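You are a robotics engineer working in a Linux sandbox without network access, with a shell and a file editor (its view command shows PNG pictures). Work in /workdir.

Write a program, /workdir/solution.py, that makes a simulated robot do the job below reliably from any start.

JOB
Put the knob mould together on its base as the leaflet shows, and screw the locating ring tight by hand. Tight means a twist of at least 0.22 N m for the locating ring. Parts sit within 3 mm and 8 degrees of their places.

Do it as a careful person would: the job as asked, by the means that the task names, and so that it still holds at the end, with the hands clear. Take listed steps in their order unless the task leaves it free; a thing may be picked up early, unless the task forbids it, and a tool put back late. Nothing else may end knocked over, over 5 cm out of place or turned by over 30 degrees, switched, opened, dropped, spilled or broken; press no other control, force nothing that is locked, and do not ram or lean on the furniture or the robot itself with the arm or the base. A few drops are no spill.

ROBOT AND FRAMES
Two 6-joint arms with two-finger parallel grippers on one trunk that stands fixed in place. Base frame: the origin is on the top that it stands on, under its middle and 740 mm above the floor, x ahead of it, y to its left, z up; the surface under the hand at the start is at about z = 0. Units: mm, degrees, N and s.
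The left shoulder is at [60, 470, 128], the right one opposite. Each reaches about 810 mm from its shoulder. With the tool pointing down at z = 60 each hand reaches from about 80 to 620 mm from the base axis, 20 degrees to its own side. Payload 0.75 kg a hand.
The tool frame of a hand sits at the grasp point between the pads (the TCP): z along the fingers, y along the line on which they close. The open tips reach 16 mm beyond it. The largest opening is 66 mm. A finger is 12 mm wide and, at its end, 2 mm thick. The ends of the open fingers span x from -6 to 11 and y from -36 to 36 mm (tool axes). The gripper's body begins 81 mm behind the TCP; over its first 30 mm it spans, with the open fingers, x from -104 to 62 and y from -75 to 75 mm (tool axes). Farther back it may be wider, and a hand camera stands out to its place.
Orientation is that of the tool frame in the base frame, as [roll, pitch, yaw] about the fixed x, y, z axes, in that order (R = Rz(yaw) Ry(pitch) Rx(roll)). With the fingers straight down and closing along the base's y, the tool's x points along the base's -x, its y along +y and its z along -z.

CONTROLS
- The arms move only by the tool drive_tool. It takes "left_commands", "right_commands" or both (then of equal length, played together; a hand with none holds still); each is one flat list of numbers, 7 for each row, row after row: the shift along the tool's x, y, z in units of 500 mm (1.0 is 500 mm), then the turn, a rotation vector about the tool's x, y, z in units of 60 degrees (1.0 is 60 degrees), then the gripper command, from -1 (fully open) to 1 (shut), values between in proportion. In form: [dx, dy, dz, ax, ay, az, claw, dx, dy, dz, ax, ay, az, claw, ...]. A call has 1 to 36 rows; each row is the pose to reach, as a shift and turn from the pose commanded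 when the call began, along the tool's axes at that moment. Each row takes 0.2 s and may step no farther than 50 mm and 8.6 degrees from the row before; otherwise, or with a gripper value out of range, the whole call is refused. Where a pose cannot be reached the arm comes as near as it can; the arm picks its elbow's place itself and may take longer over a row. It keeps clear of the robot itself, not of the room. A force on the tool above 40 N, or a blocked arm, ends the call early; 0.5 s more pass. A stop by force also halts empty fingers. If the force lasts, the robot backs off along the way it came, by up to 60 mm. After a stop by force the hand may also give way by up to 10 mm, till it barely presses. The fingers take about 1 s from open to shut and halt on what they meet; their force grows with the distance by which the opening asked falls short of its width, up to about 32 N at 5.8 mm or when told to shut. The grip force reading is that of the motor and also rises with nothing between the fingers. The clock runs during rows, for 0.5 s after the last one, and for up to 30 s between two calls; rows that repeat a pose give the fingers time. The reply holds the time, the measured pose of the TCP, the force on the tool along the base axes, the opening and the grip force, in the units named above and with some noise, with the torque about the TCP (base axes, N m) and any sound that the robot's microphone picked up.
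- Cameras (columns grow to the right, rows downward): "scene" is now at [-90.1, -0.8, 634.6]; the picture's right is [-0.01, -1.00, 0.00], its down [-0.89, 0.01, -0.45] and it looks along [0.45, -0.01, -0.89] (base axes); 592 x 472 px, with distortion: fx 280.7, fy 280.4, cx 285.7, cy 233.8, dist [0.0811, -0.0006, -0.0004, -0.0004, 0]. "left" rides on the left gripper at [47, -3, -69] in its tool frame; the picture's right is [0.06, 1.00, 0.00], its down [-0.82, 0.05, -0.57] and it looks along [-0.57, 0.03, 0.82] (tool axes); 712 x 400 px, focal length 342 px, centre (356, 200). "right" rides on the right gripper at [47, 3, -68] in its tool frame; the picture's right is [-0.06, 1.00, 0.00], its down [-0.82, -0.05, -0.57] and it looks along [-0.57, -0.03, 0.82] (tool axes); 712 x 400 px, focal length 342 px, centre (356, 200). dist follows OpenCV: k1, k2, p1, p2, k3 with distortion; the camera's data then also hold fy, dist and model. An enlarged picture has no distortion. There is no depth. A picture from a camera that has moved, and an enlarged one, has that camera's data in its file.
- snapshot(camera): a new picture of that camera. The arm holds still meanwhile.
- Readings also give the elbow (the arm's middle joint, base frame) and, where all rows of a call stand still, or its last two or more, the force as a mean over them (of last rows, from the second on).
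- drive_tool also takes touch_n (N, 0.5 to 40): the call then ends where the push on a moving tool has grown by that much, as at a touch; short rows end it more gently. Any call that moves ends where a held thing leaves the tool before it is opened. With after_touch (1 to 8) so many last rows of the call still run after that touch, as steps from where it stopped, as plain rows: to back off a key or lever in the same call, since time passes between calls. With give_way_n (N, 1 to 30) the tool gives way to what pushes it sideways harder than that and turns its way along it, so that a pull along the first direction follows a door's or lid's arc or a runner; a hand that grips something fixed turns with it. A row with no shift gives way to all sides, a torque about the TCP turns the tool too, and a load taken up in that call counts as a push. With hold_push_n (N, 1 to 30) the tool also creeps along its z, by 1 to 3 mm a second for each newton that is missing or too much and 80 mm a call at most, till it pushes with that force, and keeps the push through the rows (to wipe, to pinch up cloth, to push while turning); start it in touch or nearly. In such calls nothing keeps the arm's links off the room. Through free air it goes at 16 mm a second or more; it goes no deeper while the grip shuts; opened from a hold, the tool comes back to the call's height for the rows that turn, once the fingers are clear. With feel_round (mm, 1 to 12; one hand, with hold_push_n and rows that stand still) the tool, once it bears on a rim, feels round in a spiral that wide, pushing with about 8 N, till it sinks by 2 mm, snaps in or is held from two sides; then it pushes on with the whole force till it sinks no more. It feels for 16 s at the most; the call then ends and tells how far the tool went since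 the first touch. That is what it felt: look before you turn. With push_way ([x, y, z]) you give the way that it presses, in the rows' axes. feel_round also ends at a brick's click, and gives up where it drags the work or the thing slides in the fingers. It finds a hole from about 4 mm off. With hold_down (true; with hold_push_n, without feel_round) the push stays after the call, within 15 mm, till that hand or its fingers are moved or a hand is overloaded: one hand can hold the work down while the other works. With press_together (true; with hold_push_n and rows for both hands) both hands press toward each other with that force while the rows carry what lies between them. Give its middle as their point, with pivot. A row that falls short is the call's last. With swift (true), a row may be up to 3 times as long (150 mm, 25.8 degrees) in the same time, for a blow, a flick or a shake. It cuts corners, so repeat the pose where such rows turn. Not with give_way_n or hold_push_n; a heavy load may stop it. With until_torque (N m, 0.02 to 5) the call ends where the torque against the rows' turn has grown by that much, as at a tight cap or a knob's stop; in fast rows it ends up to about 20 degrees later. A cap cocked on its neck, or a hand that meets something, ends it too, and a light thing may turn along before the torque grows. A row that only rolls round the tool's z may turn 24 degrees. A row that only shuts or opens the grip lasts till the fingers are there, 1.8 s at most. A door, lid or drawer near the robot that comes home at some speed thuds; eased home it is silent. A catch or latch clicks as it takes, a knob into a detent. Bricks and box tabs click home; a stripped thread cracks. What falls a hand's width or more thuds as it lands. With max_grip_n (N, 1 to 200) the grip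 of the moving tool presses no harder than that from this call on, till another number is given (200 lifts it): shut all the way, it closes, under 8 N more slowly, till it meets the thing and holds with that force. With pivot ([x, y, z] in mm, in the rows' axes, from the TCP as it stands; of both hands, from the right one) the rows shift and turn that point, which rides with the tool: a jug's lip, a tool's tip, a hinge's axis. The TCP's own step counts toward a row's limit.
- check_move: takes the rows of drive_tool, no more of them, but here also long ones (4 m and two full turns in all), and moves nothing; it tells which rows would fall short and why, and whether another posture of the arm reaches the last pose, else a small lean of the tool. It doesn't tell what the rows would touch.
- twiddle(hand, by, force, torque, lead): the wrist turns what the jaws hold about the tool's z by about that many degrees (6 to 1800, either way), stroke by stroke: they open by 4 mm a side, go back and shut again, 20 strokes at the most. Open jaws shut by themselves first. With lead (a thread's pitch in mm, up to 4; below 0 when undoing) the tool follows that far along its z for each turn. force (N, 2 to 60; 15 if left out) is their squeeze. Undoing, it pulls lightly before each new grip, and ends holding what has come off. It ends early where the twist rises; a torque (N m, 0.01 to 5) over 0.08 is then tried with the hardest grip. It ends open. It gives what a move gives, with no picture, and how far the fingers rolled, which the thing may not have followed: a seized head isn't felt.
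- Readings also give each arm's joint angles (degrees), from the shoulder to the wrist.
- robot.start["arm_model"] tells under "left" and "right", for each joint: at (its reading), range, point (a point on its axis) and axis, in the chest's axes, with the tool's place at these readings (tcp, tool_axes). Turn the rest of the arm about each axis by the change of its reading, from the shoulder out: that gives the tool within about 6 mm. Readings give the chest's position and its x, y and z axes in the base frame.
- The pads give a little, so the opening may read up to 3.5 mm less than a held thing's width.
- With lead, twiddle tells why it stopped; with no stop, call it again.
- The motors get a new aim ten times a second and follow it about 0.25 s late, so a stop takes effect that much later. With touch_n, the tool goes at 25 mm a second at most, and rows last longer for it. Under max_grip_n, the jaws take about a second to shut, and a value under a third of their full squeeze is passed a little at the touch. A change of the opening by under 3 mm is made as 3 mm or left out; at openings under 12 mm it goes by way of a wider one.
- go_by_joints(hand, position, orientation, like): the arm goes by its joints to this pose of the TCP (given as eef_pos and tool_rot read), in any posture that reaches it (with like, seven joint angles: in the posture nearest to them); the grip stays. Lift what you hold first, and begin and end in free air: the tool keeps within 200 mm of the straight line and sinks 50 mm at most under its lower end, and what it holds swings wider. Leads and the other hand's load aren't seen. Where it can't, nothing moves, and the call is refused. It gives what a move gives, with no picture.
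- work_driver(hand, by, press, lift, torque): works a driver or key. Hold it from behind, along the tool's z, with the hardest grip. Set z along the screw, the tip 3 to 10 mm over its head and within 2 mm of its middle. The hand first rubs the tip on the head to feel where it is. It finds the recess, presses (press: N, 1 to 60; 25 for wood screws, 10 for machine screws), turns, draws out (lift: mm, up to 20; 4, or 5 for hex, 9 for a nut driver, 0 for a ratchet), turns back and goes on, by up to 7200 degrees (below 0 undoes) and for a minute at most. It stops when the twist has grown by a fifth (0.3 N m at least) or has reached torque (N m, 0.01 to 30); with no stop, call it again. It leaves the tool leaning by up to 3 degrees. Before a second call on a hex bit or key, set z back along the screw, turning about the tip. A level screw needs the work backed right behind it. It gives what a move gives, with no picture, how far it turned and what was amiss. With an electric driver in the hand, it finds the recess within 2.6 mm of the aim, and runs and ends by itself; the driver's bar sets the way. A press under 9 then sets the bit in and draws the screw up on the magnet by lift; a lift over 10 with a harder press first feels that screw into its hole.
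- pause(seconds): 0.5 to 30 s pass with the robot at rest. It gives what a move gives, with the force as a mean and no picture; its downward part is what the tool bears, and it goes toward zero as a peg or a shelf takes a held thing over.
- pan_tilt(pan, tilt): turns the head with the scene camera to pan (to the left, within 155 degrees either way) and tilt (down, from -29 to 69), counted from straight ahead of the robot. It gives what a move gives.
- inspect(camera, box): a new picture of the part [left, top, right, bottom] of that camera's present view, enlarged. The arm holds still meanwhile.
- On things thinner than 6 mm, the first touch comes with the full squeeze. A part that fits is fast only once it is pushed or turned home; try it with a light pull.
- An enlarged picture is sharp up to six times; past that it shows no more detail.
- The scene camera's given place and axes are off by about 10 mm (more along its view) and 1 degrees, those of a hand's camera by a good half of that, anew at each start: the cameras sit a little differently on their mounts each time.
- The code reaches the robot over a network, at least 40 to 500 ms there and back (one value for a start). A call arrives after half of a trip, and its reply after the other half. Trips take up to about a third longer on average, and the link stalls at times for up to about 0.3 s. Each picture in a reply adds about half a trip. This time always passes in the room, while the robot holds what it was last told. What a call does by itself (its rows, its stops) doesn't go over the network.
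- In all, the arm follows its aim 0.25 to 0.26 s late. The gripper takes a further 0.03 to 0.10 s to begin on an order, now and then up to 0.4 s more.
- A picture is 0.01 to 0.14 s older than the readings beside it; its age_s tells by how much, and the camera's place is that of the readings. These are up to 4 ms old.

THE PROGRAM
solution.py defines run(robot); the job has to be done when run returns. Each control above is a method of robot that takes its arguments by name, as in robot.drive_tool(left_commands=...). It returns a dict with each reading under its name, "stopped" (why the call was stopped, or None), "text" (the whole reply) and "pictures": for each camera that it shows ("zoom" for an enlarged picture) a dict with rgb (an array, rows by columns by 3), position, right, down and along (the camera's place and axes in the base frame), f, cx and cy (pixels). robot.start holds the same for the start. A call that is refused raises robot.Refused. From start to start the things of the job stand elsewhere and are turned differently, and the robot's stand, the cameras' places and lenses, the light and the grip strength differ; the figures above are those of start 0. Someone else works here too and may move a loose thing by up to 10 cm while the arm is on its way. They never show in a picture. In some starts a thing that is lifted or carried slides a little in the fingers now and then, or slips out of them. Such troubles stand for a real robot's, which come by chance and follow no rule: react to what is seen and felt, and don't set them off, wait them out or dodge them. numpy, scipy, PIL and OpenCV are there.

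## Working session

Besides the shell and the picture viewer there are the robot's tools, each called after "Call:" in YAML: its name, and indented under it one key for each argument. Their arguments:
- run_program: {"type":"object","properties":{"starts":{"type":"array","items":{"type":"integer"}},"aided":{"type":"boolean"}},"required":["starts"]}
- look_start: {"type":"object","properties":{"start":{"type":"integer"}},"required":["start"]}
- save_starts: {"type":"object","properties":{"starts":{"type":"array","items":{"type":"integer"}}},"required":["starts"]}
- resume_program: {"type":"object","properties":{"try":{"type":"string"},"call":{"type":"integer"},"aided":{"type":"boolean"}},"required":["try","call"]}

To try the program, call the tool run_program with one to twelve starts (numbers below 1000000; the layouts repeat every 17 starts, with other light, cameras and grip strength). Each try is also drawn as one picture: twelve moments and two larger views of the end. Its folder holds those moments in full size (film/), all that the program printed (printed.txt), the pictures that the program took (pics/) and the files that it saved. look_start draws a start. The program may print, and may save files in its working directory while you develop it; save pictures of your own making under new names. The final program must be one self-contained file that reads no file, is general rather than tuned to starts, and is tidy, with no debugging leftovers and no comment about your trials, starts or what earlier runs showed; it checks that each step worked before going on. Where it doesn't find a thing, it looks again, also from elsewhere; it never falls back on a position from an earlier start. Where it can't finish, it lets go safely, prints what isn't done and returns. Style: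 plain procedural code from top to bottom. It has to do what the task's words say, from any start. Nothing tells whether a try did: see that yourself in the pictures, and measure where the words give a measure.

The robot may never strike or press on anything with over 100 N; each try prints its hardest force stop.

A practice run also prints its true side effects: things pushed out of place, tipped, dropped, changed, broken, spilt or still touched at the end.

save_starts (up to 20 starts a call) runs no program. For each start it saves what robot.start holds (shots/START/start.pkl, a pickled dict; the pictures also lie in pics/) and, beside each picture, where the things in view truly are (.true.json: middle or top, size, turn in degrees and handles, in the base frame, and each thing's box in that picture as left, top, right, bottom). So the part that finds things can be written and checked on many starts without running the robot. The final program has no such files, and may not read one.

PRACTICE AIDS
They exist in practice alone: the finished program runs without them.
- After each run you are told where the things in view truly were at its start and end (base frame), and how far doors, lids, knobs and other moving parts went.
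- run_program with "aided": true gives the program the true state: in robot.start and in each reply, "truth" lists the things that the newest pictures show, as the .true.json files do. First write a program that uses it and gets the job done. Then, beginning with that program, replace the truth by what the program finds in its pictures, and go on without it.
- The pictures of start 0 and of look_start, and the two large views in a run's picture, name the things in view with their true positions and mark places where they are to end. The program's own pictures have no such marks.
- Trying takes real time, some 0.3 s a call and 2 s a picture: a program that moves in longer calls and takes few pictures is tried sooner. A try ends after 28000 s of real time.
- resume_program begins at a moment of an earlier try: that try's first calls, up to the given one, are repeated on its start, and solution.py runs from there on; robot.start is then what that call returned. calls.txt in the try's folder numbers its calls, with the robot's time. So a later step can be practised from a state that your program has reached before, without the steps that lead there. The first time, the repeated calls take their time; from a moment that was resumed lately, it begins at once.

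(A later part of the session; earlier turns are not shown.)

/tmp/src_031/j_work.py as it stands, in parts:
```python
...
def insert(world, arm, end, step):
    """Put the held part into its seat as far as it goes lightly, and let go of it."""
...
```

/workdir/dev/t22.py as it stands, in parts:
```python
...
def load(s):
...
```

```bash
cd /workdir; cat src/j_work.py
```

```text
# ---------------------------------------------------------------- picking up and putting down

FINGERTIP = np.array([2.5, 0, 12])

# How far a part may have shifted and turned between the pads: as a rule, and after a slide.
IN_HAND = np.array([(1.5, 0.5, 1.5, DEG, 2.5 * DEG, DEG), (5, 0.5, 5, DEG, 10 * DEG, DEG)])


def close_look(world, arm, thing, doubts):
    if not any(locate(world, snap(world, arm, middle(thing), extent(thing) + 6 * doubt), thing, doubt) for doubt in doubts):
        thing['state'] = 'lost'
        raise Trouble(f"the {thing['kind']} is not where it was")


def reach_for(world, arm, thing, grip):
    """Bring the open fingers round a part."""
    park(world, other_arm(world, arm))
    set_jaws(world, arm, opening(thing['kind']))
    travel(world, arm, inverse(arm, drawn_back(thing['pose'] @ grip, 45)))
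    close_look(world, arm, thing, (4, 9))
    slide(world, arm, drawn_back(thing['pose'] @ grip, 8))
    close_look(world, arm, thing, (1.5, 3))
    if settle(world, arm, thing['pose'] @ grip, FINGERTIP, 0.8) > 3:
        raise Trouble(f"the fingers do not get round the {thing['kind']}")


def take_hold(world, plan):
    arm, thing = plan['arm'], plan['thing']
    print('PLAN', thing['kind'], arm['name'], round(plan['cost'], 1), plan['start'][:3, 3].round(), plan['end'][:3, 3].round(), (inverse(arm, plan['start'] @ plan['grip']) / DEG).round(), (inverse(arm, plan['end'] @ plan['grip']) / DEG).round())  #dev
    thing['pose'] = plan['start']
    thing['tried'].append((arm['name'], (plan['start'] @ plan['grip'])[:3, 2]))
    reach_for(world, arm, thing, plan['grip'])
    arm['grip'] = invert(true_tool(arm)) @ thing['pose']
    arm['grip'][1, 3] = 0
    set_jaws(world, arm, 0)
    arm['held'], arm['own lead'], thing['state'] = thing, arm['lead'].copy(), 'held'
    check_grip(arm)


def lift(world, arm, height):
    slide(world, arm, shift(z=height) @ true_tool(arm), 4.0)


def tool_for(arm, place):
    return invert(arm['sway']) @ place @ invert(arm['grip'])


def height_over(arm, end):
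    return held_pose(arm)[2, 3] - end[2, 3]


def lower(world, arm, end):
    """Lower the held part until something bears it. Returns its height over the end pose."""
    aim = height_over(arm, end)
    while -2.5 < height_over(arm, end) < aim + 5:
        aim -= 4
        slide(world, arm, tool_for(arm, shift(z=aim) @ end), 8.0, learn=False)
    print('  lower', round(aim), (to_vector(invert(end) @ held_pose(arm)) / np.repeat([1, DEG], 3)).round(1), round(arm['force']))  #dev
    return height_over(arm, end)


def bear_down(world, arm, end, pushes):
    """Push a part straight down with one force after another, each for as long as the part gives to it."""
    for push in pushes:
        height = math.inf
        while -1.5 - push / 10 < height_over(arm, end) < height - 0.8:
            height = height_over(arm, end)
            q = inverse(arm, tool_for(arm, shift(z=height) @ end))
            steer(world, arm, [pressing(arm, q, arm['grip'][:3, 3], -push * UP)], learn=False)
            print('  lower', round(push), (to_vector(invert(end) @ held_pose(arm)) / np.repeat([1, DEG], 3)).round(1), round(arm['force']))  #dev
        if arm['force'] > 34:
            break
    return height_over(arm, end)


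def let_go(world, arm):
    thing = arm['held']
    relax(world, arm)
    release(arm, 'loose')
    set_jaws(world, arm, opening(thing['kind']))
    slide(world, arm, drawn_back(true_tool(arm), 45), 8.0)


def overlap(arm):
    """How far the held part reaches up past the fingertips."""
    corners = np.array(placed(held_pose(arm), arm['held']['model']['solids']))[:, 1, :, 2]
    return corners.max() - carry(arm['sway'] @ true_tool(arm), (4.5, 0, 16))[2]


def see_grip(world, arm):
    """See with the hand's own camera whether the part has slid between the pads, and take note of it."""
    thing, tool, view = arm['held'], true_tool(arm), snap(world, arm)
    view['blockers'] += thing_solids(world)
    guesses = [(0, IN_HAND[0])] + [(sunk, IN_HAND[1]) for sunk in np.arange(0, max(overlap(arm), 1), 9)]
    fits = [fit_alone(view, dict(thing, pose=shift(z=-sunk) @ tool @ arm['grip']), tool @ shift(*FINGERTIP), spread)
            for sunk, spread in guesses]
    fit = max(fits, key=lambda fit: fit['support'][0] + 0.1 * (fit is fits[0]))
    show([view], [view['camera']], [thing['model']], [fit['pose']], thing['kind'], fit)  #dev
    print('  grip', [round(float(f['support'][0]), 2) for f in fits], (to_vector(invert(tool @ arm['grip']) @ fit['pose']) / np.repeat([1, DEG], 3)).round(1))  #dev
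    if borne_out(fit, thing['kind']):
        arm['grip'] = invert(tool) @ fit['pose']


def pick_up(world, plan):
    """Take a part and lift it clear. One that has nearly slid out of the fingers goes straight back."""
    arm, thing = plan['arm'], plan['thing']
    take_hold(world, plan)
    thing['home'], before = thing['pose'], overlap(arm)
    lift(world, arm, 45)
    see_grip(world, arm)
    sunk = before - overlap(arm)
    if sunk > max(0.7 * before, 6):
        lower(world, arm, thing['home'])
        let_go(world, arm)
        raise Trouble(f"the {thing['kind']} has slid in the fingers")
    if sunk > 4:
        lift(world, arm, sunk)


def set_down(world, arm, end):
    """Put the held part on the table or into the rack."""
    thing = arm['held']
    rim = 20 * (thing['kind'] in RODS and upright(end))
    travel(world, arm, inverse(arm, tool_for(arm, shift(z=rim + 30) @ end)))
    see_grip(world, arm)
    settle(world, arm, tool_for(arm, shift(z=rim + 6) @ end), arm['grip'][:3, 3], 0.5 if rim else 2.0)
    if lower(world, arm, end) > 4:
        bear_down(world, arm, end, (3, 6))
    let_go(world, arm)
    thing['pose'] = shift(*(thing['pose'] - end)[:2, 3]) @ end


def put_back(world, arm):
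    """Put the held part where it was taken from, or else on a bare place."""
    thing = arm['held']
    kind, home = thing['kind'], thing['home']
    spots = [home] * upright(home) + free_spots(world, thing, 4) * (kind not in RODS)
    for ends in [[home]] + [turnings(kind, spot) for spot in spots]:
        cost, k = easiest(world, arm, thing, [tool_for(arm, end) for end in ends])
        if cost < 8 and within_reach(world, arm, tool_for(arm, ends[k]), 2):
            set_down(world, arm, ends[k])
            return
    raise Trouble(f'there is no place to put the {kind} down')


def move_aside(world, plan):
    pick_up(world, plan)
    set_down(world, plan['arm'], plan['end'])


def drag(world, plan):
    arm = plan['arm']
    take_hold(world, plan)
    slide(world, arm, shift(*(plan['end'] - plan['start'])[:2, 3], 2) @ true_tool(arm), 4.0)
    let_go(world, arm)
    plan['thing']['pose'] = plan['end']


# ---------------------------------------------------------------- seating a part

def watch(world, arm, seat, height, tried):
    """Bring the other hand's camera to where it sees the held part over its seat, by choice from a side not yet tried."""
    watcher, thing = other_arm(world, arm), arm['held']
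    x, y = np.array(PARTS[thing['kind']]['top'][:2]) / 2 + 1
    target = carry(seat, (0, 0, height))
    points = carry(seat, [(x * math.cos(a), y * math.sin(a), height + z) for a in np.arange(8) * math.pi / 4 for z in (-2, 5)])
    stops = [inverse(arm, tool_for(arm, seat @ shift(z=z))) for z in (height, 0, height + 30)]
    working = [solid for q in stops for solid in moving_solids(arm, q)]
    screens = moving_solids(arm, stops[0]) + thing_solids(world) + world['tall']
    options = []
    for swing, pitch, distance in itertools.product(range(-80, 81, 20), (10, 25, 40), (190, 240, 300)):
        q = viewpoint(watcher, target, radial(watcher, target) + swing * DEG, pitch * DEG, distance + y / 2, 110)
        if joint_room(q) > 0:
            eyes = [(forward(a, at) @ a['mount'])[:3, 3] - target for a, at in ((watcher, q), (arm, stops[0]))]
            across = norm(np.cross(*eyes)) / norm(eyes[0]) / norm(eyes[1])
            options.append((4 * hidden(screens, target + eyes[0], points).mean() - 2 * across + distance / 200
                            + (swing / 100) ** 2 + ((pitch - 28) / 30) ** 2 + tried.count(swing), swing, q))
    for _, swing, q in sorted(options, key=lambda option: option[0]):
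        if clearance(arm_solids(watcher, q, 66), working) > 25 and go_look(world, watcher, q):
            tried.append(swing)
            return
    raise Trouble(f"the other hand finds no place to watch the {thing['kind']} from")


def measure_held(world, arm):
    """Measure the held part against the fitted ones with both cameras. Returns whether they show it."""
    thing, tool = arm['held'], true_tool(arm)
    thing['pose'] = tool @ arm['grip']
    views = [snap(world, arm), snap(world, other_arm(world, arm), carry(thing['pose'], (0, 0, 3)), max(110, extent(thing) * 0.9))]
    for spread in IN_HAND:
        place = fit_held(views, fitted(world), thing, tool @ shift(*FINGERTIP), spread)
        if place is not None:
            arm['grip'] = invert(arm['sway'] @ tool) @ place
            return True
    return False


def line_up(world, arm, place):
    """Bring the held part to a pose, by what both cameras see. Returns whether it is there."""
    lever = max(PARTS[arm['held']['kind']]['top'][1] / 2 - 15, 0) * (arm['held']['kind'] not in ROUND)
    for attempt in range(7):
        if not measure_held(world, arm):
            return False
        miss = to_vector(invert(place) @ held_pose(arm))
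        print('  miss', (miss / np.repeat([1, DEG], 3)).round(2), 'in hand', arm['grip'][:3, 3].round(1), (arm['grip'][:2, 2] / DEG).round(1))  #dev
        limit = 0.6 + 0.25 * max(0, attempt - 2)
        if max(norm(miss[:2]), abs(miss[2]) / 3.5, norm(miss[3:5]) / DEG / 2.2, abs(miss[5]) * lever * 1.2) < limit:
            return True
        if norm(miss[3:5]) > 6 * DEG:  # righting it would swing the hand toward the other one
            return False
        settle(world, arm, tool_for(arm, place), arm['grip'][:3, 3])
    return False


def duck_in(world, arm, level):
    """Bring a plate between the two blocks one end first. That end bears on its block while the other follows."""
    side = np.sign((invert(level) @ true_tool(other_arm(world, arm)))[1, 3])
    tools = [tool_for(arm, level @ shift(0, side * y, z) @ turn(0, side * tilt * DEG))
             for y, z, tilt in ((2, 7, 6), (2, 1, 6), (-2, 1, 6), (-2, -6, 0), (0, -7, 0))]
    for tool in tools[:2]:
        settle(world, arm, tool, arm['grip'][:3, 3], 0.8)
    for tool in tools[2:]:
        slide(world, arm, tool, 2.0, learn=False)
        print('  duck', (to_vector(invert(level) @ held_pose(arm)) / np.repeat([1, DEG], 3)).round(1), round(arm['force']))  #dev
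    return line_up(world, arm, level @ shift(z=-7))


def caught(arm, step):
    """Whether the held part is so far into its seat that it stays there when it is let go."""
    return norm((held_pose(arm) - step['seat'])[:2, 3]) < 10 and height_over(arm, step['seat']) < step['caught']


def insert(world, arm, end, step):
    """Put the held part into its seat as far as it goes lightly, and let go of it."""
    entry, tried = step['seat'][2, 3] + step['entry'] - end[2, 3], []
    for _ in range(4):
        travel(world, arm, inverse(arm, tool_for(arm, end @ shift(z=entry + 22))))
        watch(world, arm, end, entry + 3, tried)
        settle(world, arm, tool_for(arm, end @ shift(z=entry + 12)), arm['grip'][:3, 3], 2.0)
        if line_up(world, arm, end @ shift(z=entry + 4)) \
                and (step['kind'] != 'ejector plate' or duck_in(world, arm, end @ shift(z=entry))):
            if lower(world, arm, end) > step['rest'] + 2.5:
                bear_down(world, arm, end, (3, 6, 10))
            if caught(arm, step):
                let_go(world, arm)
                return
        lift(world, arm, max(10, entry + 30 - height_over(arm, end)))
        park(world, other_arm(world, arm))
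        see_grip(world, arm)
    raise Trouble(f"the {step['kind']} does not go in")


def height_in_seat(world, thing, step, watcher=None):
    """How high a part sits over its seat, or None if it is not there."""
    seat, kind = step['seat'], thing['kind']
    point, span = carry(seat, (0, 0, PARTS[kind]['top'][2] * 0.7)), max(110, extent(thing))
    views = itertools.chain([snap(world, watcher, point, span)] if watcher else [], look_at(world, point, span))
    spread = np.array([0.7, 0.7, 2, 1.5 * DEG, 1.5 * DEG, DEG * (kind not in ROUND)])
    for view in itertools.islice(views, 3):
        view = aligned(view, fitted(world), thing)
        view['blockers'] = view['blockers'] + [solid for other in fitted(world) for solid in placed(other['pose'], other['model']['solids'])]
        fits = [fit_alone(view, dict(thing, pose=seat @ shift(z=z)), seat @ shift(z=z), spread) for z in range(0, step['entry'] + 3, 5)]
        fit = max(fits, key=lambda fit: fit['support'][0])
        show([view], [view['camera']], [thing['model']], [fit['pose']], kind, fit)  #dev
        miss = to_vector(invert(seat) @ fit['pose'])
        print('  SEAT', kind, (miss / np.repeat([1, DEG], 3)).round(2), [round(float(f['support'][0]), 2) for f in fits], fit['borne'].sum())  #dev
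        if borne_out(fit, kind) and norm(miss[:2]) < 2.5:
            thing['pose'] = fit['pose']
            return miss[2]
    return None


def press_home(world, thing, step):
    """Press a tight part into its seat with the shut fingers, from straight above."""
    kind, seat = thing['kind'], step['seat']
    start = seat @ shift(z=(invert(seat) @ thing['pose'])[2, 3])
    grips = [turn(2, spin) @ shift(z=thing['model']['length']) @ tool_axes(0, 0) @ shift(-4.5, 0, -16) for spin in spins(kind)]
    park_both(world)
    plan = best_plan(world, carry_plans(world, thing, start, [seat], [(0, start, grips)]))
    if not plan:
        raise Trouble(f'the {kind} is stuck out of reach')
    arm = plan['arm']
    print('PRESS', arm['name'], round(plan['cost'], 1), (inverse(arm, start @ plan['grip']) / DEG).round())  #dev
    arm['grip'] = invert(plan['grip'])
    set_jaws(world, arm, 45)
    travel(world, arm, inverse(arm, shift(z=30) @ start @ plan['grip']))
    for height in (15, 6):
        view = snap(world, arm)
        arm['sway'] = aligned(view, fitted(world), thing)['camera'] @ invert(view['camera'])
        settle(world, arm, tool_for(arm, shift(z=height) @ start), FINGERTIP, 0.6)
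    set_jaws(world, arm, 0)
    with contextlib.suppress(Trouble):  # a stop by force only ends the push
        lower(world, arm, seat)
        bear_down(world, arm, seat, (15, 22, 28, 32, 35, 38, 41))
        relax(world, arm)
    lift(world, arm, 30)
    set_jaws(world, arm, 45)


def push_home(world, thing, step):
    """Take a part again that is stuck on the way into its seat, and push it on."""
    seat = min(turnings(thing['kind'], step['seat']), key=lambda place: norm(place - thing['pose']))
    park_both(world)
    plan = best_plan(world, carry_plans(world, thing, thing['pose'], [seat]))
    if not plan:
        raise Trouble(f"the {thing['kind']} is stuck out of reach")
    take_hold(world, plan)
    arm = plan['arm']
    arm['sway'] = thing['pose'] @ invert(true_tool(arm) @ arm['grip'])
    lower(world, arm, seat)
    bear_down(world, arm, seat, (3, 6, 10, 14))
    let_go(world, arm)


def confirm(world, thing, step, watcher=None):
    """See to it that a part that is at its seat sits home. Returns whether it does."""
    tight = thing['kind'] in PUSH_FITS
    for attempt in range(4):
        thing['state'] = 'lost'
        height = height_in_seat(world, thing, step, None if attempt else watcher)
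        if height is None:
            return False
        if height < (1.2 * min(attempt, 2) if tight else step['rest'] + 2.6):
            thing['pose'], thing['state'] = step['seat'] @ shift(z=min(height, step['rest']) * bool(step['rest'])), 'fitted'
            return True
        if attempt < 3:
            (press_home if tight else push_home)(world, thing, step)
    raise Trouble(f"the {thing['kind']} does not go home")


# ---------------------------------------------------------------- screwing the ring down

def grip_ring(world, arm, centre, roll, offset):
    """Shut the fingers on the ring from straight above, with its axis at that x of the tool."""
    q = inverse(arm, shift(*centre) @ tool_axes(0, 0))
    q[5] = roll
    roll_wrist(world, arm, roll - arm['q'][5])
    settle(world, arm, forward(arm, q) @ shift(-offset), FINGERTIP, 0.6)
    set_jaws(world, arm, 0)
    if abs(arm['width'] - PARTS['locating ring']['hold'][0]) > 4.5:
        raise Trouble('the locating ring is not between the fingers')


def run_on(world, arm, centre):
    """One long stroke with a light push. Returns the twist that it takes, or None where the ring begins to bind."""
    grip_ring(world, arm, centre, -125 * DEG, 0)
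    steer(world, arm, [pressing(arm, arm['q'], np.zeros(3), -2 * UP)], learn=False)
    try:
        roll_wrist(world, arm, 250 * DEG, until_torque=0.15)
    except Trouble:
        return None
    return arm['twist']


def nip_up(world, arm, centre, wanted):
    """A short stroke in small steps, with the ring in the middle of the pads. Returns the twist that it kept up."""
    grip_ring(world, arm, centre, 0, 3.5)
    twists, kept = [0.0], 0.0
    while len(twists) < 12 and kept < wanted:
        roll_wrist(world, arm, 2 * DEG)
        twists.append(arm['twist'])
        kept = max(kept, min(twists[-2:]))
    print('  NIP', wanted, twists, arm['width'])  #dev
    return kept


def screw_down(world, arm, centre, binds):
    """Turn the ring until it bears the twist asked for, with something to spare, on top of the wrist's own friction."""
    frictions, spare = [0.08], 0.1
    for _ in range(16):
        wanted, twist = np.median(frictions) + TIGHT + spare, 0.0
        if binds:
            twist = nip_up(world, arm, centre, wanted)
            binds = twist > wanted / 2
            spare = max(0.04, spare - 0.02 * binds)
        else:
            friction = run_on(world, arm, centre)
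            print('  RUN', friction, round(arm['read'][5] / DEG), round(arm['twist'], 2), round(arm['force']), arm['width'])  #dev
            binds = friction is None or friction > wanted / 2
            frictions += [] if binds else [friction]
        relax(world, arm)
        set_jaws(world, arm, 58)
        if twist >= wanted:
            return
    raise Trouble('the locating ring does not get tight')


def screw_tight(world, step):
    """Screw the ring down, first putting it back if it has come off. Returns whether it is down and tight."""
    kind = step['kind']
    if not of_kind(world, kind, 'fitted') and not advance(world, step):
        return False
    ring = of_kind(world, kind, 'fitted')[0]
    height, grips = ring['pose'][2, 3] - step['seat'][2, 3], [grip_pose(kind, 0, spin) @ shift(2.5) for spin in spins(kind)]
    park_both(world)
    plan = best_plan(world, carry_plans(world, ring, ring['pose'], [step['seat']], [(0, ring['pose'], grips)]))
    if not plan:
        raise Trouble(f'the {kind} is out of reach')
    arm = plan['arm']
    reach_for(world, arm, ring, plan['grip'])
    checkpoint(world, 'screw')  #dev
    ring['state'] = 'lost'
    screw_down(world, arm, (ring['pose'] @ plan['grip'])[:3, 3] - height * UP, height < 1)
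    lift(world, arm, 45)
    roll_wrist(world, arm, -arm['q'][5])
    height = height_in_seat(world, ring, step)
    if height is not None:
        ring['state'] = 'fitted'
    return height is not None and height < 2.2


# ---------------------------------------------------------------- the job

TIGHT = 0.22  # N m

# The leaflet's steps: the part, its seat on the base (y, z), and the heights over that seat at which it
# first meets anything and at which it is caught.
STEPS = [('ejector plate', 0, 14, 34, 16), ('ejector pin', 27, 16, 12, 6), ('ejector pin', -27, 16, 12, 6),
         ('spring', 27, 28, 48, 38), ('spring', -27, 28, 48, 38),
         ('guide pillar', 64, 26, 22, 14), ('guide pillar', -64, 26, 22, 14), ('core plate', 0, 48, 44, 22),
         ('core insert', 27, 56, 20, 12), ('core insert', -27, 56, 20, 12), ('cavity plate', 0, 66, 26, 7),
         ('sprue bush', 0, 67.4, 19, 16.8), ('locating ring', 0, 86, 16, 9)]


def new_step(world, kind, y, z, entry, hold):
    """The ring rests on its thread until it is turned."""
    return {'kind': kind, 'seat': world['base']['pose'] @ shift(0, y, z), 'entry': entry, 'caught': hold,
            'rest': 5 * (kind == 'locating ring')}


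def clear_hands(world, step):
    """Put back what a hand still holds, unless it is in its seat, and take both hands out of the way."""
    for arm in sorted(world['arms'].values(), key=lambda arm: (arm['held'] is not None, -true_tool(arm)[2, 3])):
        relax(world, arm)
        if arm['held'] and caught(arm, step):
            let_go(world, arm)
        elif arm['held']:
            lift(world, arm, 45)
            see_grip(world, arm)
            put_back(world, arm)
        elif arm['claw'] > 0.95:
            set_jaws(world, arm, min(66, arm['width'] + 20))
        if true_tool(arm)[2, 3] < 160:
            slide(world, arm, drawn_back(true_tool(arm), 40), 8.0)
        with contextlib.suppress(Trouble):  # the other hand may still be in its way
            park(world, arm)
    park_both(world)


def advance(world, step):
    """Do the next thing that a step needs. Returns whether the step is done."""
    kind, seat = step['kind'], step['seat']
    for thing in of_kind(world, kind, 'lost') + of_kind(world, kind, 'loose'):
        if norm((thing['pose'] - seat)[:2, 3]) < 25 and confirm(world, thing, step):
            return True
        if thing['state'] == 'lost':
            find_again(world, thing)
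    if not of_kind(world, kind, 'loose'):
        find_missing(world, kind)
    park_both(world)
    things = of_kind(world, kind, 'loose')
    direct = best_plan(world, [plan for thing in things for plan in seat_plans(world, thing, thing['pose'], seat)])
    bar = direct['cost'] if direct else math.inf
    if bar > (4 if kind not in RODS else 12):
        relay = best_plan(world, [plan for thing in things for plan in relay_plans(world, thing, seat) if plan['cost'] < bar])
        pull = kind not in ROUND and min(bar, relay['cost'] if relay else bar) > 5 and drag_plan(world, things[0], seat)
        if pull:
            drag(world, pull)
            return False
        if relay:
            move_aside(world, relay)
            return False
    if not direct:
        raise Trouble(f'no way to bring the {kind} to its seat')
    arm, thing = direct['arm'], direct['thing']
    pick_up(world, direct)
    insert(world, arm, direct['end'], step)
    return confirm(world, thing, step, other_arm(world, arm))


def recover(world, step):
    """Get both hands free and clear after a mishap. Returns whether they are."""
    for _ in range(3):
        try:
            clear_hands(world, step)
            return True
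        except (Trouble, world['robot'].Refused) as trouble:
            print(f'Clearing the hands again: {trouble}.')
    return False


def do_step(world, row, work):
    """Keep at a step of the leaflet until it is done."""
    troubled = False
    for _ in range(10):
        try:
            if troubled:
                find_mould(world)
            troubled = False
            if work(world, new_step(world, *row)):
                return
        except (Trouble, world['robot'].Refused) as trouble:
            print(f'Trying again: {trouble}.')
            checkpoint(world, 'trouble')  #dev
            troubled = True
            if not recover(world, new_step(world, *row)):
                break
    raise Trouble(f'the {row[0]} could not be fitted')


def stand_back(world):
    """Lower what is still held until it is borne, let go, and take the hands away."""
    for arm in world['arms'].values():
        with contextlib.suppress(Trouble, world['robot'].Refused):
            if arm['held']:
                lower(world, arm, shift(z=-held_pose(arm)[2, 3]) @ held_pose(arm))
        with contextlib.suppress(Trouble, world['robot'].Refused):
            if arm['held']:
                let_go(world, arm)
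            park(world, arm)


def run(robot):
    world, to_do = None, [f'fit the {row[0]}' for row in STEPS] + ['screw the locating ring tight']
    try:
        world = wake(robot)
        survey(world)
        for row, work in [(row, advance) for row in STEPS] + [(STEPS[-1], screw_tight)]:
            do_step(world, row, work)
            to_do.pop(0)
        print('The mould is put together and its locating ring is tight.')
    except (Trouble, robot.Refused) as trouble:
        print(f"Giving up: {trouble}. Not done: {', '.join(to_do)}.")
    if world:
        stand_back(world)
```

```bash
cd /workdir; cat dev/hooks.py dev/job_main.py dev/drop.py dev/drop_main.py dev/lib.py dev/ed.py; ls runs/032_start0; nproc; free -g
```

```text
def overlay(view,camera,models,places,blockers=(),k=1,im=None):
    if im is None: im=cv2.resize(view['rgb'],None,fx=k,fy=k,interpolation=cv2.INTER_CUBIC)
    solids=list(blockers)+[s for m,p in zip(models,places) for s in placed(p,m['solids'])]
    for n,(m,p) in enumerate(zip(models,places)):
        pts,_=visible(view,camera,m,p,solids)
        for u,v in project(view,carry(invert(camera)@p,pts)):
            cv2.circle(im,(int(((u+.5)*k-.5)*16),int(((v+.5)*k-.5)*16)),10,[(255,0,255),(0,255,255),(255,255,0)][n%3],-1,cv2.LINE_AA,4)
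    return im

SHOWN=[0]
def show(views,cameras,models,places,label,fit):
    SHOWN[0]+=1
    ims=[overlay(v,c,models,places,v['blockers']) for v,c in zip(views,cameras)]
    cv2.putText(ims[0],f"{SHOWN[0]} {label} {fit['support'].round(2)}",(5,18),cv2.FONT_HERSHEY_SIMPLEX,0.55,(255,255,0),1,cv2.LINE_AA)
    cv2.imwrite(f'fit{SHOWN[0]:03d}.jpg',np.hstack(ims)[:,:,::-1],[1,88])
    if fit["support"][0]<0.7: print(f"  fit{SHOWN[0]:03d} {label} sup {fit['support'].round(2)} n {fit['borne'][:,0].astype(int)} x {fit['x'][:6].round(1)}")
LOG=[]
VERBOSE=0
def odd(reply):
    for l in reply['text'].split('\n'):
        if not l.startswith(('clock','left_','right_','chest','head pan','stops so far','left joints allow','right joints allow')): print('   >>',l[:260])
import pickle,time,os,resource,traceback,sys
STEP=[0];DUMPS=[0]
def checkpoint(world,tag):
    name=f"w_{STEP[0]:02d}_{tag}_{world['clock']:.0f}.pkl"
    pickle.dump((STEP[0],{k:v for k,v in world.items() if k!='robot'}),open(name,'wb'))
    if tag!='step': print('   checkpoint',name)
def dump(views,thing):
    DUMPS[0]+=1
    pickle.dump((views,thing),open(f'views{DUMPS[0]}.pkl','wb'))
    if views: cv2.imwrite(f'views{DUMPS[0]}.jpg',np.hstack([v['rgb'] for v in views[:2]])[:,:,::-1]);print('   dumped',DUMPS[0],thing['pose'][:3,3])
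def run(robot):
    np.set_printoptions(precision=2,suppress=True,linewidth=170)
    sys.stdout=open('out.txt','w',buffering=1)
    first=0
    try:
        if robot.start['clock']>1:
            first,world=pickle.load(open(open('/workdir/dev/resume.txt').read().strip(),'rb'));world['robot']=robot
            for a in world['arms'].values(): a.setdefault('scans',1)
            for t in world['things'][1:]: t['model']=PARTS[t['kind']]['model'];t.setdefault('tried',[]);t.setdefault('home',t['pose'])
        else:
            world=wake(robot);survey(world)
            print('found',len(world['things'])-1)
        for k,row in enumerate(STEPS+STEPS[-1:]):
            if k<first: continue
            STEP[0]=k;checkpoint(world,'step');print('STEP',k,row[0],round(world['clock']),'fit',SHOWN[0]+1)
            do_step(world,row,advance if k<13 else screw_tight)
        park_both(world)
        print('DONE')
    except Exception as e: traceback.print_exc(file=sys.stdout);print('FAILED',e)
    print('cpu',round(time.process_time()),'mem',resource.getrusage(0).ru_maxrss//1000)
# practice only: let a held part go in mid-carry
DROP=[None];OPEN_AT=[None]
_as_rows,_send=as_rows,send
def as_rows(arm,aims):
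    out=_as_rows(arm,aims)
    if OPEN_AT[0] is not None:
        rows=next(iter(out.values()))
        for k in range(max(0,len(aims)-OPEN_AT[0]),len(aims)): rows[7*k+6]=float(np.clip(1-(arm['width']+9)/33.5,-1,1))
    return out
def send(world,arm,aims,**options):
    if DROP[0] is not None and arm['held'] and sys._getframe(1).f_code.co_name=='glide':
        k=max(6,int(len(aims)*DROP[0]));DROP[0]=None
        if k>30: _send(world,arm,aims[:k-20]);aims=aims[k-20:];k=20
        OPEN_AT[0]=4
        try: _send(world,arm,aims[:k])
        finally:
            OPEN_AT[0]=None;print('DROPPED at',true_tool(arm)[:3,3].round())
    else: _send(world,arm,aims,**options)
def run(robot):
    np.set_printoptions(precision=2,suppress=True,linewidth=170)
    sys.stdout=open('out.txt','w',buffering=1)
    try:
        world=wake(robot);survey(world);rnd=np.random.default_rng(int(abs(world['base']['pose'][0,3])*1000))
        for k in (1,5,3,8,11,12,2,6,4,9):
            step=new_step(world,*STEPS[k]);kind=step['kind']
            park_both(world)
            plan=best_plan(world,[p for t in of_kind(world,kind,'loose') for p in seat_plans(world,t,t['pose'],step['seat'])])
            if not plan: continue
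            arm=plan['arm']
            try:
                pick_up(world,plan);DROP[0]=rnd.uniform(0.35,0.8)
                travel(world,arm,inverse(arm,tool_for(arm,plan['end']@shift(z=step['entry']+22))))
            except Trouble as t: print(t)
            DROP[0]=None;recover(world,step)
            if plan['thing']['state']=='lost' and k in (1,5,2,6):
                dump(list(itertools.islice(look_at(world,middle(plan['thing'])*(1,1,0),None,340),3)),plan['thing'])
        views=[]
        for arm in world['arms'].values():
            park_both(world);views+=scan(world,arm)
        dump(views,world['base']);park_both(world);checkpoint(world,'dropped')
        for arm in world['arms'].values(): glide(world,arm,[inverse(arm,shift(250,170*arm['side'],330)@tool_axes(-0.3*arm['side'],0))]);snap(world,arm)
    except Exception as e: traceback.print_exc(file=sys.stdout);print('FAILED',e)
import os,sys,glob,pickle,time
os.environ['OPENBLAS_NUM_THREADS']='1'
_root=os.path.dirname(os.path.dirname(os.path.abspath(__file__)))
for _f in sorted(glob.glob(_root+'/src/*.py')): exec(compile(open(_f).read(),_f,'exec'))
exec(open(_root+'/dev/hooks.py').read())
from mont import mont
np.set_printoptions(precision=2,suppress=True,linewidth=170)
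def scanlog(s): return pickle.load(open(glob.glob(f'{_root}/runs/01[01]_start{s}/log.pkl')[0],'rb'))
def scanworld(s):
    L=scanlog(s);world={'arms':{n:new_arm(L[0],n) for n in('left','right')},'sights':[]};views=[]
    for d in L[1:]:
        take_readings(world,d['reply']);views.append(as_view(world,world['arms'][d['side']],d['pic']))
    for arm in world['arms'].values(): fit_mount(arm,[v for v in views if v['arm'] is arm])
    for v in views: place_view(v)
    return world,views
import re
def sub(f,a,b,n=1):
    p='/workdir/src/'+f;s=open(p).read()
    assert s.count(a)>=1,(f,a[:60]);assert n!=1 or s.count(a)==1,(f,'many',a[:60])
    open(p,'w').write(s.replace(a,b))
def func(f,name,new):
    p='/workdir/src/'+f;s=open(p).read()
    m=re.search(r'^def '+name+r'\(.*?(?=^\n\n\S|\Z)',s,re.S|re.M);assert m,name
    open(p,'w').write(s[:m.start()]+new.strip('\n')+'\n'+s[m.end():])
calls.txt
film
film.png
fit001.jpg
fit002.jpg
fit003.jpg
fit004.jpg
fit005.jpg
fit006.jpg
fit007.jpg
fit008.jpg
fit009.jpg
fit010.jpg
fit011.jpg
fit012.jpg
fit013.jpg
fit014.jpg
fit015.jpg
fit016.jpg
fit017.jpg
fit018.jpg
fit019.jpg
fit020.jpg
fit021.jpg
fit022.jpg
fit023.jpg
fit024.jpg
fit025.jpg
fit026.jpg
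fit027.jpg
fit028.jpg
fit029.jpg
fit030.jpg
fit031.jpg
fit032.jpg
fit033.jpg
fit034.jpg
fit035.jpg
fit036.jpg
fit037.jpg
fit038.jpg
fit039.jpg
fit040.jpg
fit041.jpg
fit042.jpg
fit043.jpg
fit044.jpg
out.txt
pics
printed.txt
solution.py
views1.jpg
views1.pkl
views2.jpg
views2.pkl
views3.jpg
views3.pkl
views4.jpg
views4.pkl
views5.jpg
views5.pkl
w_00_dropped_882.pkl
2
               total        used        free      shared  buff/cache   available
Mem:               3           0           3           0           0           3
Swap:              0           0           0
```

```bash
cd /workdir; for s in 0 3 5 9; do echo == $s; grep -v "^  fit\|^  grip\|^PLAN" runs/032_start$s/out.txt | cut -c1-200 | head -60; done; ls runs/032_start0/pics | tail -5
```

```text
== 0
DROPPED at [289. -96. 163.]
the ejector pin is not between the fingers
   dumped 1 [290.47 -93.24   0.  ]
   >> heard: thud
DROPPED at [ 319. -301.  199.]
the guide pillar is not between the fingers
   dumped 2 [ 322.22 -299.29    0.  ]
   >> heard: thud
DROPPED at [259.  14. 123.]
the spring is not between the fingers
   >> heard: thud
DROPPED at [234.  94. 140.]
the core insert is not between the fingers
   >> heard: thud
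DROPPED at [218. -29. 159.]
the sprue bush is not between the fingers
DROPPED at [328. -41.  98.]
the locating ring is not between the fingers
DROPPED at [ 291. -129.  142.]
the ejector pin is not between the fingers
   dumped 3 [ 293.42 -127.4     0.  ]
   >> heard: thud
DROPPED at [ 282. -148.  157.]
the guide pillar is not between the fingers
   dumped 4 [ 283.9  -146.17    0.  ]
   >> heard: thud
DROPPED at [ 340. -303.  166.]
the spring is not between the fingers
   >> heard: thud
DROPPED at [292. -49. 134.]
the core insert is not between the fingers
   dumped 5 [235.58   8.23   0.  ]
   checkpoint w_00_dropped_882.pkl
== 3
   >> heard: thud
DROPPED at [310.  61. 138.]
the ejector pin is not between the fingers
   dumped 1 [310.67  62.32   0.  ]
   >> heard: thud
DROPPED at [361.  21. 164.]
the guide pillar is not between the fingers
   dumped 2 [363.24  25.17   0.  ]
DROPPED at [302.  57. 126.]
the spring is not between the fingers
   >> heard: thud
DROPPED at [ 174. -103.  137.]
the core insert is not between the fingers
   >> heard: thud
DROPPED at [312. -42. 182.]
the sprue bush is not between the fingers
DROPPED at [ 369. -191.  170.]
the locating ring is not between the fingers
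DROPPED at [334. -37. 126.]
the ejector pin is not between the fingers
   dumped 3 [333.86 -36.5    0.  ]
   >> heard: thud
DROPPED at [315. -39. 174.]
the guide pillar is not between the fingers
   dumped 4 [316.1  -37.55   0.  ]
   >> heard: thud
DROPPED at [ 381. -158.  139.]
the spring is not between the fingers
   >> heard: thud
DROPPED at [284. -16. 140.]
the core insert is not between the fingers
   dumped 5 [292.77  59.14   0.  ]
   checkpoint w_00_dropped_753.pkl
== 5
DROPPED at [247. 118. 136.]
the ejector pin is not between the fingers
   dumped 1 [247.86 121.98   0.  ]
   >> heard: thud
DROPPED at [304.  57. 236.]
the guide pillar is not between the fingers
   dumped 2 [313.96  49.53   0.  ]
   >> heard: thud
DROPPED at [199.  71. 128.]
the spring is not between the fingers
DROPPED at [249. 123. 130.]
the core insert is not between the fingers
DROPPED at [225. 101. 149.]
the sprue bush is not between the fingers
   >> heard: thud
DROPPED at [  89. -215.  136.]
the locating ring is not between the fingers
   >> heard: thud
DROPPED at [254.  57. 131.]
the ejector pin is not between the fingers
   dumped 3 [254.35  59.89   0.  ]
DROPPED at [288. -47. 139.]
the guide pillar is not between the fingers
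   dumped 4 [289.39 -44.28   0.  ]
   >> heard: thud
DROPPED at [304.   5. 140.]
the spring is not between the fingers
   >> heard: thud
DROPPED at [240.  49. 138.]
the core insert is not between the fingers
   dumped 5 [237.19 109.13   0.  ]
   checkpoint w_00_dropped_833.pkl
== 9
   >> heard: thud
DROPPED at [ 335. -113.  140.]
the ejector pin is not between the fingers
   dumped 1 [ 337.07 -110.73    0.  ]
   >> heard: thud
DROPPED at [ 393. -260.  190.]
the guide pillar is not between the fingers
   dumped 2 [ 394.77 -258.76    0.  ]
   >> heard: thud
DROPPED at [344. -71. 127.]
the spring is not between the fingers
DROPPED at [179. -28. 144.]
the core insert is not between the fingers
   >> heard: thud
DROPPED at [ 277. -161.  166.]
the sprue bush is not between the fingers
   >> heard: thud
DROPPED at [ 336. -101.  145.]
the locating ring is not between the fingers
   >> heard: thud
DROPPED at [ 350. -214.  141.]
the ejector pin is not between the fingers
   dumped 3 [ 350.3  -213.97    0.  ]
   >> heard: thud
DROPPED at [ 353. -315.  181.]
the guide pillar is not between the fingers
   dumped 4 [ 354.55 -314.66    0.  ]
DROPPED at [288. -84. 115.]
the spring is not between the fingers
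   >> heard: thud
DROPPED at [ 387. -279.  147.]
the core insert is not between the fingers
   dumped 5 [288.25 -39.9    0.  ]
   checkpoint w_00_dropped_792.pkl
633_right.png
639_left.json
639_left.png
642_right.json
642_right.png
```

```bash
cd /workdir; cat dev/mont.py; python - <<'E'
import sys;sys.path.insert(0,'dev')
import cv2,glob,numpy as np
ims=[]
for s in (0,3,5,9):
    fs=sorted(glob.glob(f'runs/032_start{s}/pics/*.png'),key=lambda f:int(f.split('/')[-1].split('_')[0]))
    fs=[f for f in fs if 'scene' not in f]
    print(fs[-4:])
    ims.append(np.hstack([cv2.imread(f) for f in fs[-2:]]))
cv2.imwrite('/tmp/a.png',np.vstack(ims))
E
```

```text
import cv2,numpy as np
def mont(ims,path,cols=2,labels=None,scale=1.0):
    h=max(i.shape[0] for i in ims);w=max(i.shape[1] for i in ims)
    rows=(len(ims)+cols-1)//cols
    W=np.zeros((rows*h,cols*w,3),np.uint8)
    for k,i in enumerate(ims):
        i=np.ascontiguousarray(i).copy()
        if labels: cv2.putText(i,str(labels[k]),(5,18),cv2.FONT_HERSHEY_SIMPLEX,0.55,(255,255,0),1,cv2.LINE_AA)
        W[k//cols*h:k//cols*h+i.shape[0],k%cols*w:k%cols*w+i.shape[1]]=i
    if scale!=1: W=cv2.resize(W,None,fx=scale,fy=scale,interpolation=cv2.INTER_AREA)
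    cv2.imwrite(path,W[:,:,::-1])
['runs/032_start0/pics/630_right.png', 'runs/032_start0/pics/633_right.png', 'runs/032_start0/pics/639_left.png', 'runs/032_start0/pics/642_right.png']
['runs/032_start3/pics/607_right.png', 'runs/032_start3/pics/610_right.png', 'runs/032_start3/pics/615_left.png', 'runs/032_start3/pics/618_right.png']
['runs/032_start5/pics/605_right.png', 'runs/032_start5/pics/608_right.png', 'runs/032_start5/pics/613_left.png', 'runs/032_start5/pics/616_right.png']
['runs/032_start9/pics/612_right.png', 'runs/032_start9/pics/615_right.png', 'runs/032_start9/pics/620_left.png', 'runs/032_start9/pics/623_right.png']
```

View /tmp/a.png

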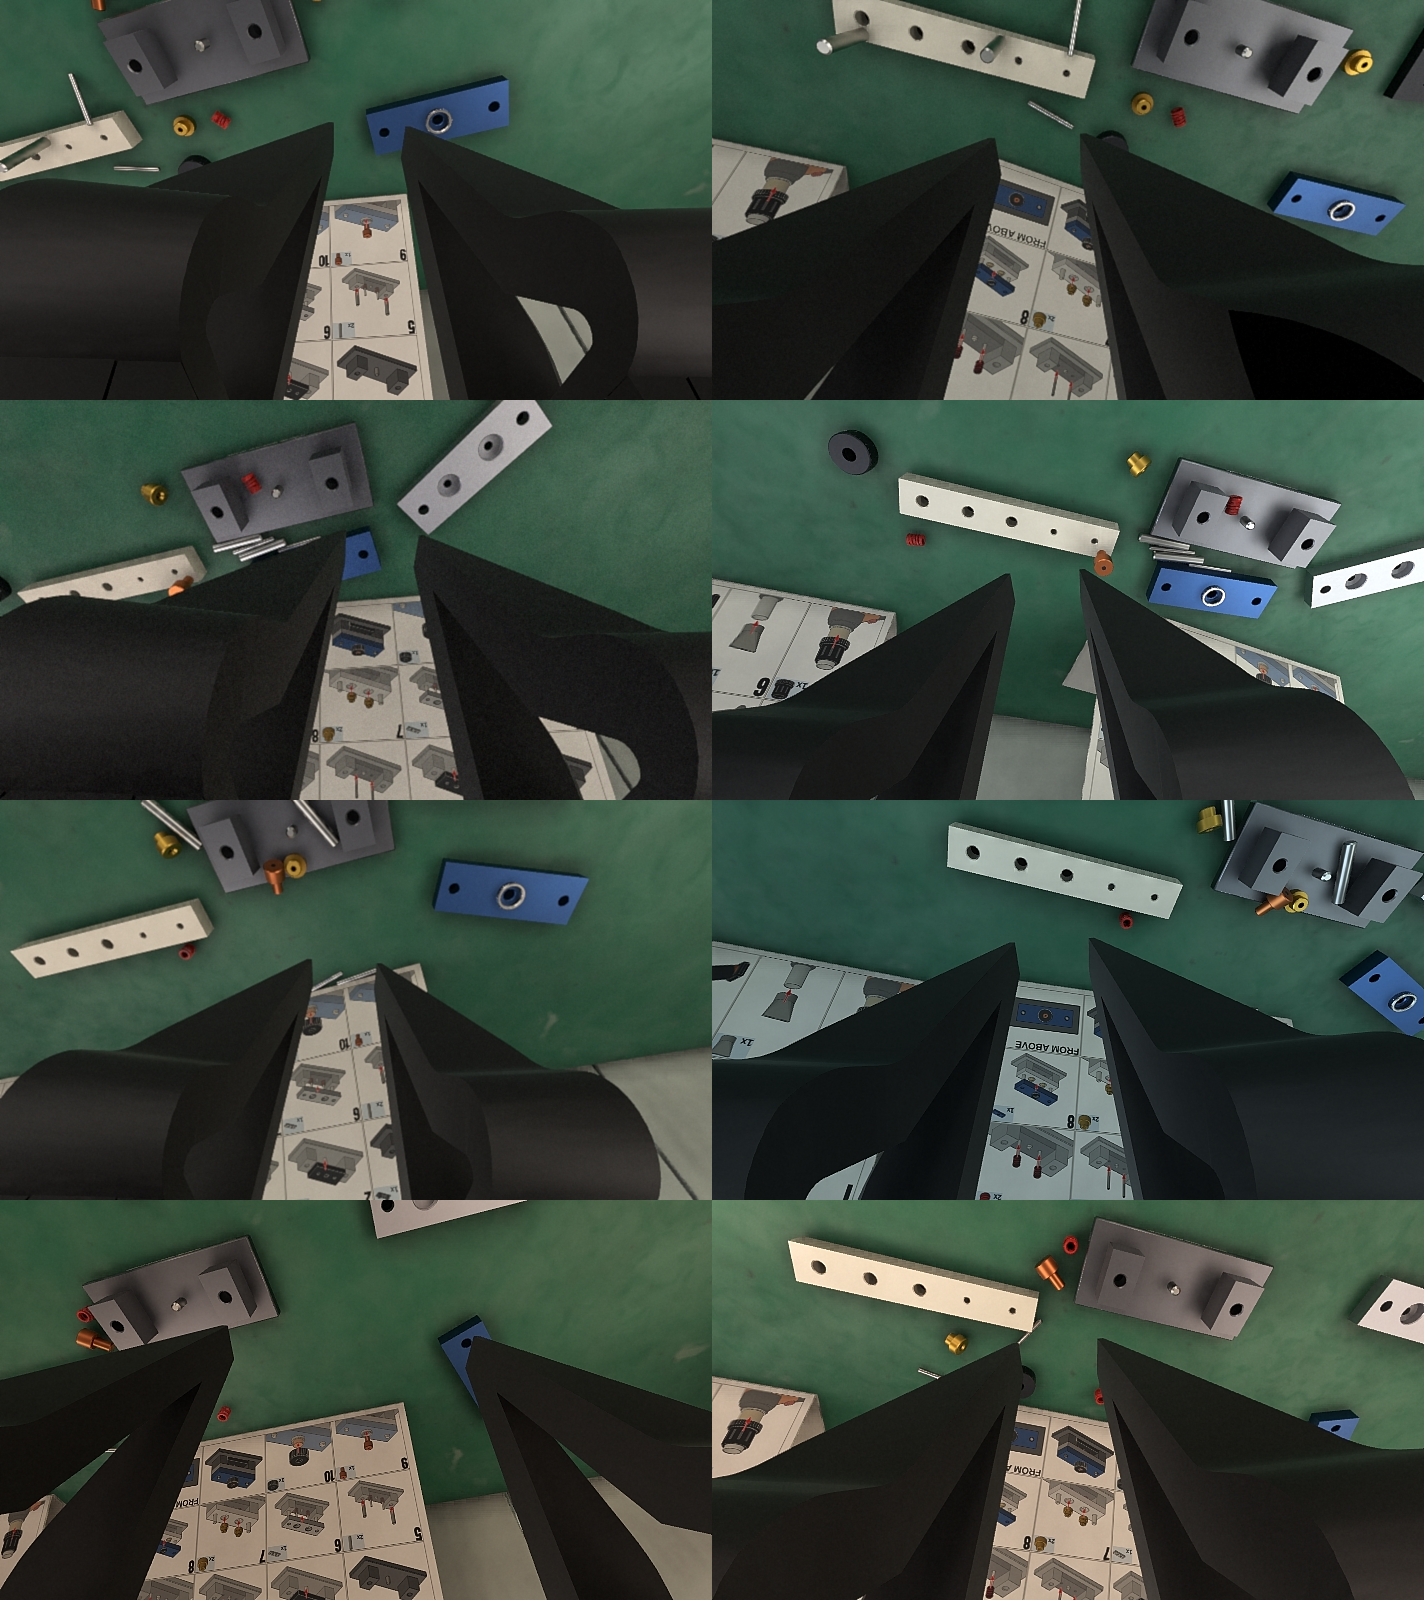

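```bash
cd /workdir; f=$(ls shots/0/pics/*left*.true.json shots/0/*left*.true.json 2>/dev/null | head -1); echo $f; python -c "
import json,sys
d=json.load(open('$f'))
print(type(d));
for t in (d if isinstance(d,list) else d.get('things',d))[:30]: print(json.dumps(t)[:260])
"; df -h /workdir | tail -1; du -sh runs
```

```text
shots/0/pics/000_left.true.json
<class 'dict'>
{"name": "ejector plate", "centre": [193.0, 216.0, 7.0], "size": [94.0, 54.0, 14.0], "yaw": 9.0, "tilt": 0, "foot_top_z": [0.0, 14.0]}
{"name": "core plate", "centre": [106.0, 329.0, 9.0], "size": [160.0, 54.0, 18.0], "yaw": -161.0, "tilt": 0, "foot_top_z": [0.0, 18.0]}
{"name": "cavity plate", "centre": [382.0, 236.0, 14.0], "size": [160.0, 54.0, 27.0], "yaw": -90.0, "tilt": 0, "foot_top_z": [0.0, 27.0], "box": [483, 68, 711, 154]}
{"name": "ejector pin", "centre": [305.0, -155.0, 34.0], "size": [6.0, 6.0, 60.0], "yaw": -90.0, "tilt": 0, "foot_top_z": [4.0, 64.0]}
{"name": "guide pillar", "centre": [305.0, -305.0, 37.0], "size": [12.0, 12.0, 66.0], "yaw": -90.0, "tilt": 0, "foot_top_z": [4.0, 70.0]}
{"name": "return spring", "centre": [385.0, -171.0, 10.0], "size": [15.0, 15.0, 19.0], "yaw": 83.0, "tilt": 0, "foot_top_z": [0.0, 19.0], "box": [81, 62, 114, 85]}
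{"name": "core insert", "centre": [233.0, 149.0, 10.0], "size": [24.0, 24.0, 20.0], "yaw": -77.0, "tilt": 0, "foot_top_z": [0.0, 20.0]}
{"name": "ejector pin", "centre": [305.0, -205.0, 34.0], "size": [6.0, 6.0, 60.0], "yaw": -90.0, "tilt": 0, "foot_top_z": [4.0, 64.0]}
{"name": "guide pillar", "centre": [305.0, -355.0, 37.0], "size": [12.0, 12.0, 66.0], "yaw": -90.0, "tilt": 0, "foot_top_z": [4.0, 70.0]}
{"name": "return spring", "centre": [245.0, -460.0, 10.0], "size": [15.0, 15.0, 19.0], "yaw": -128.0, "tilt": 0, "foot_top_z": [0.0, 19.0]}
{"name": "core insert", "centre": [323.0, -69.0, 10.0], "size": [24.0, 24.0, 20.0], "yaw": -75.0, "tilt": 0, "foot_top_z": [0.0, 20.0], "box": [199, 0, 235, 15]}
{"name": "sprue bush", "centre": [138.0, -226.0, 18.0], "size": [22.0, 22.0, 35.0], "yaw": -146.0, "tilt": 0, "foot_top_z": [0.0, 35.0]}
{"name": "locating ring", "centre": [384.0, -82.0, 10.0], "size": [42.0, 42.0, 19.0], "yaw": -32.0, "tilt": 0, "foot_top_z": [0.0, 19.0], "box": [177, 51, 238, 109]}
{"name": "mould base", "centre": [240.0, 10.0, 24.0], "size": [200.0, 90.0, 48.0], "yaw": -90.0, "tilt": 0, "foot_top_z": [0.0, 48.0]}
{"name": "mould leaflet", "centre": [553.0, -38.0, 133.0], "size": [420.0, 193.0, 265.0], "yaw": -98.0, "tilt": 0, "foot_top_z": [0.0, 265.0], "box": [0, 117, 505, 400]}
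/dev/vda        252G  5.9G   76G   8% /
4.0G	runs
```

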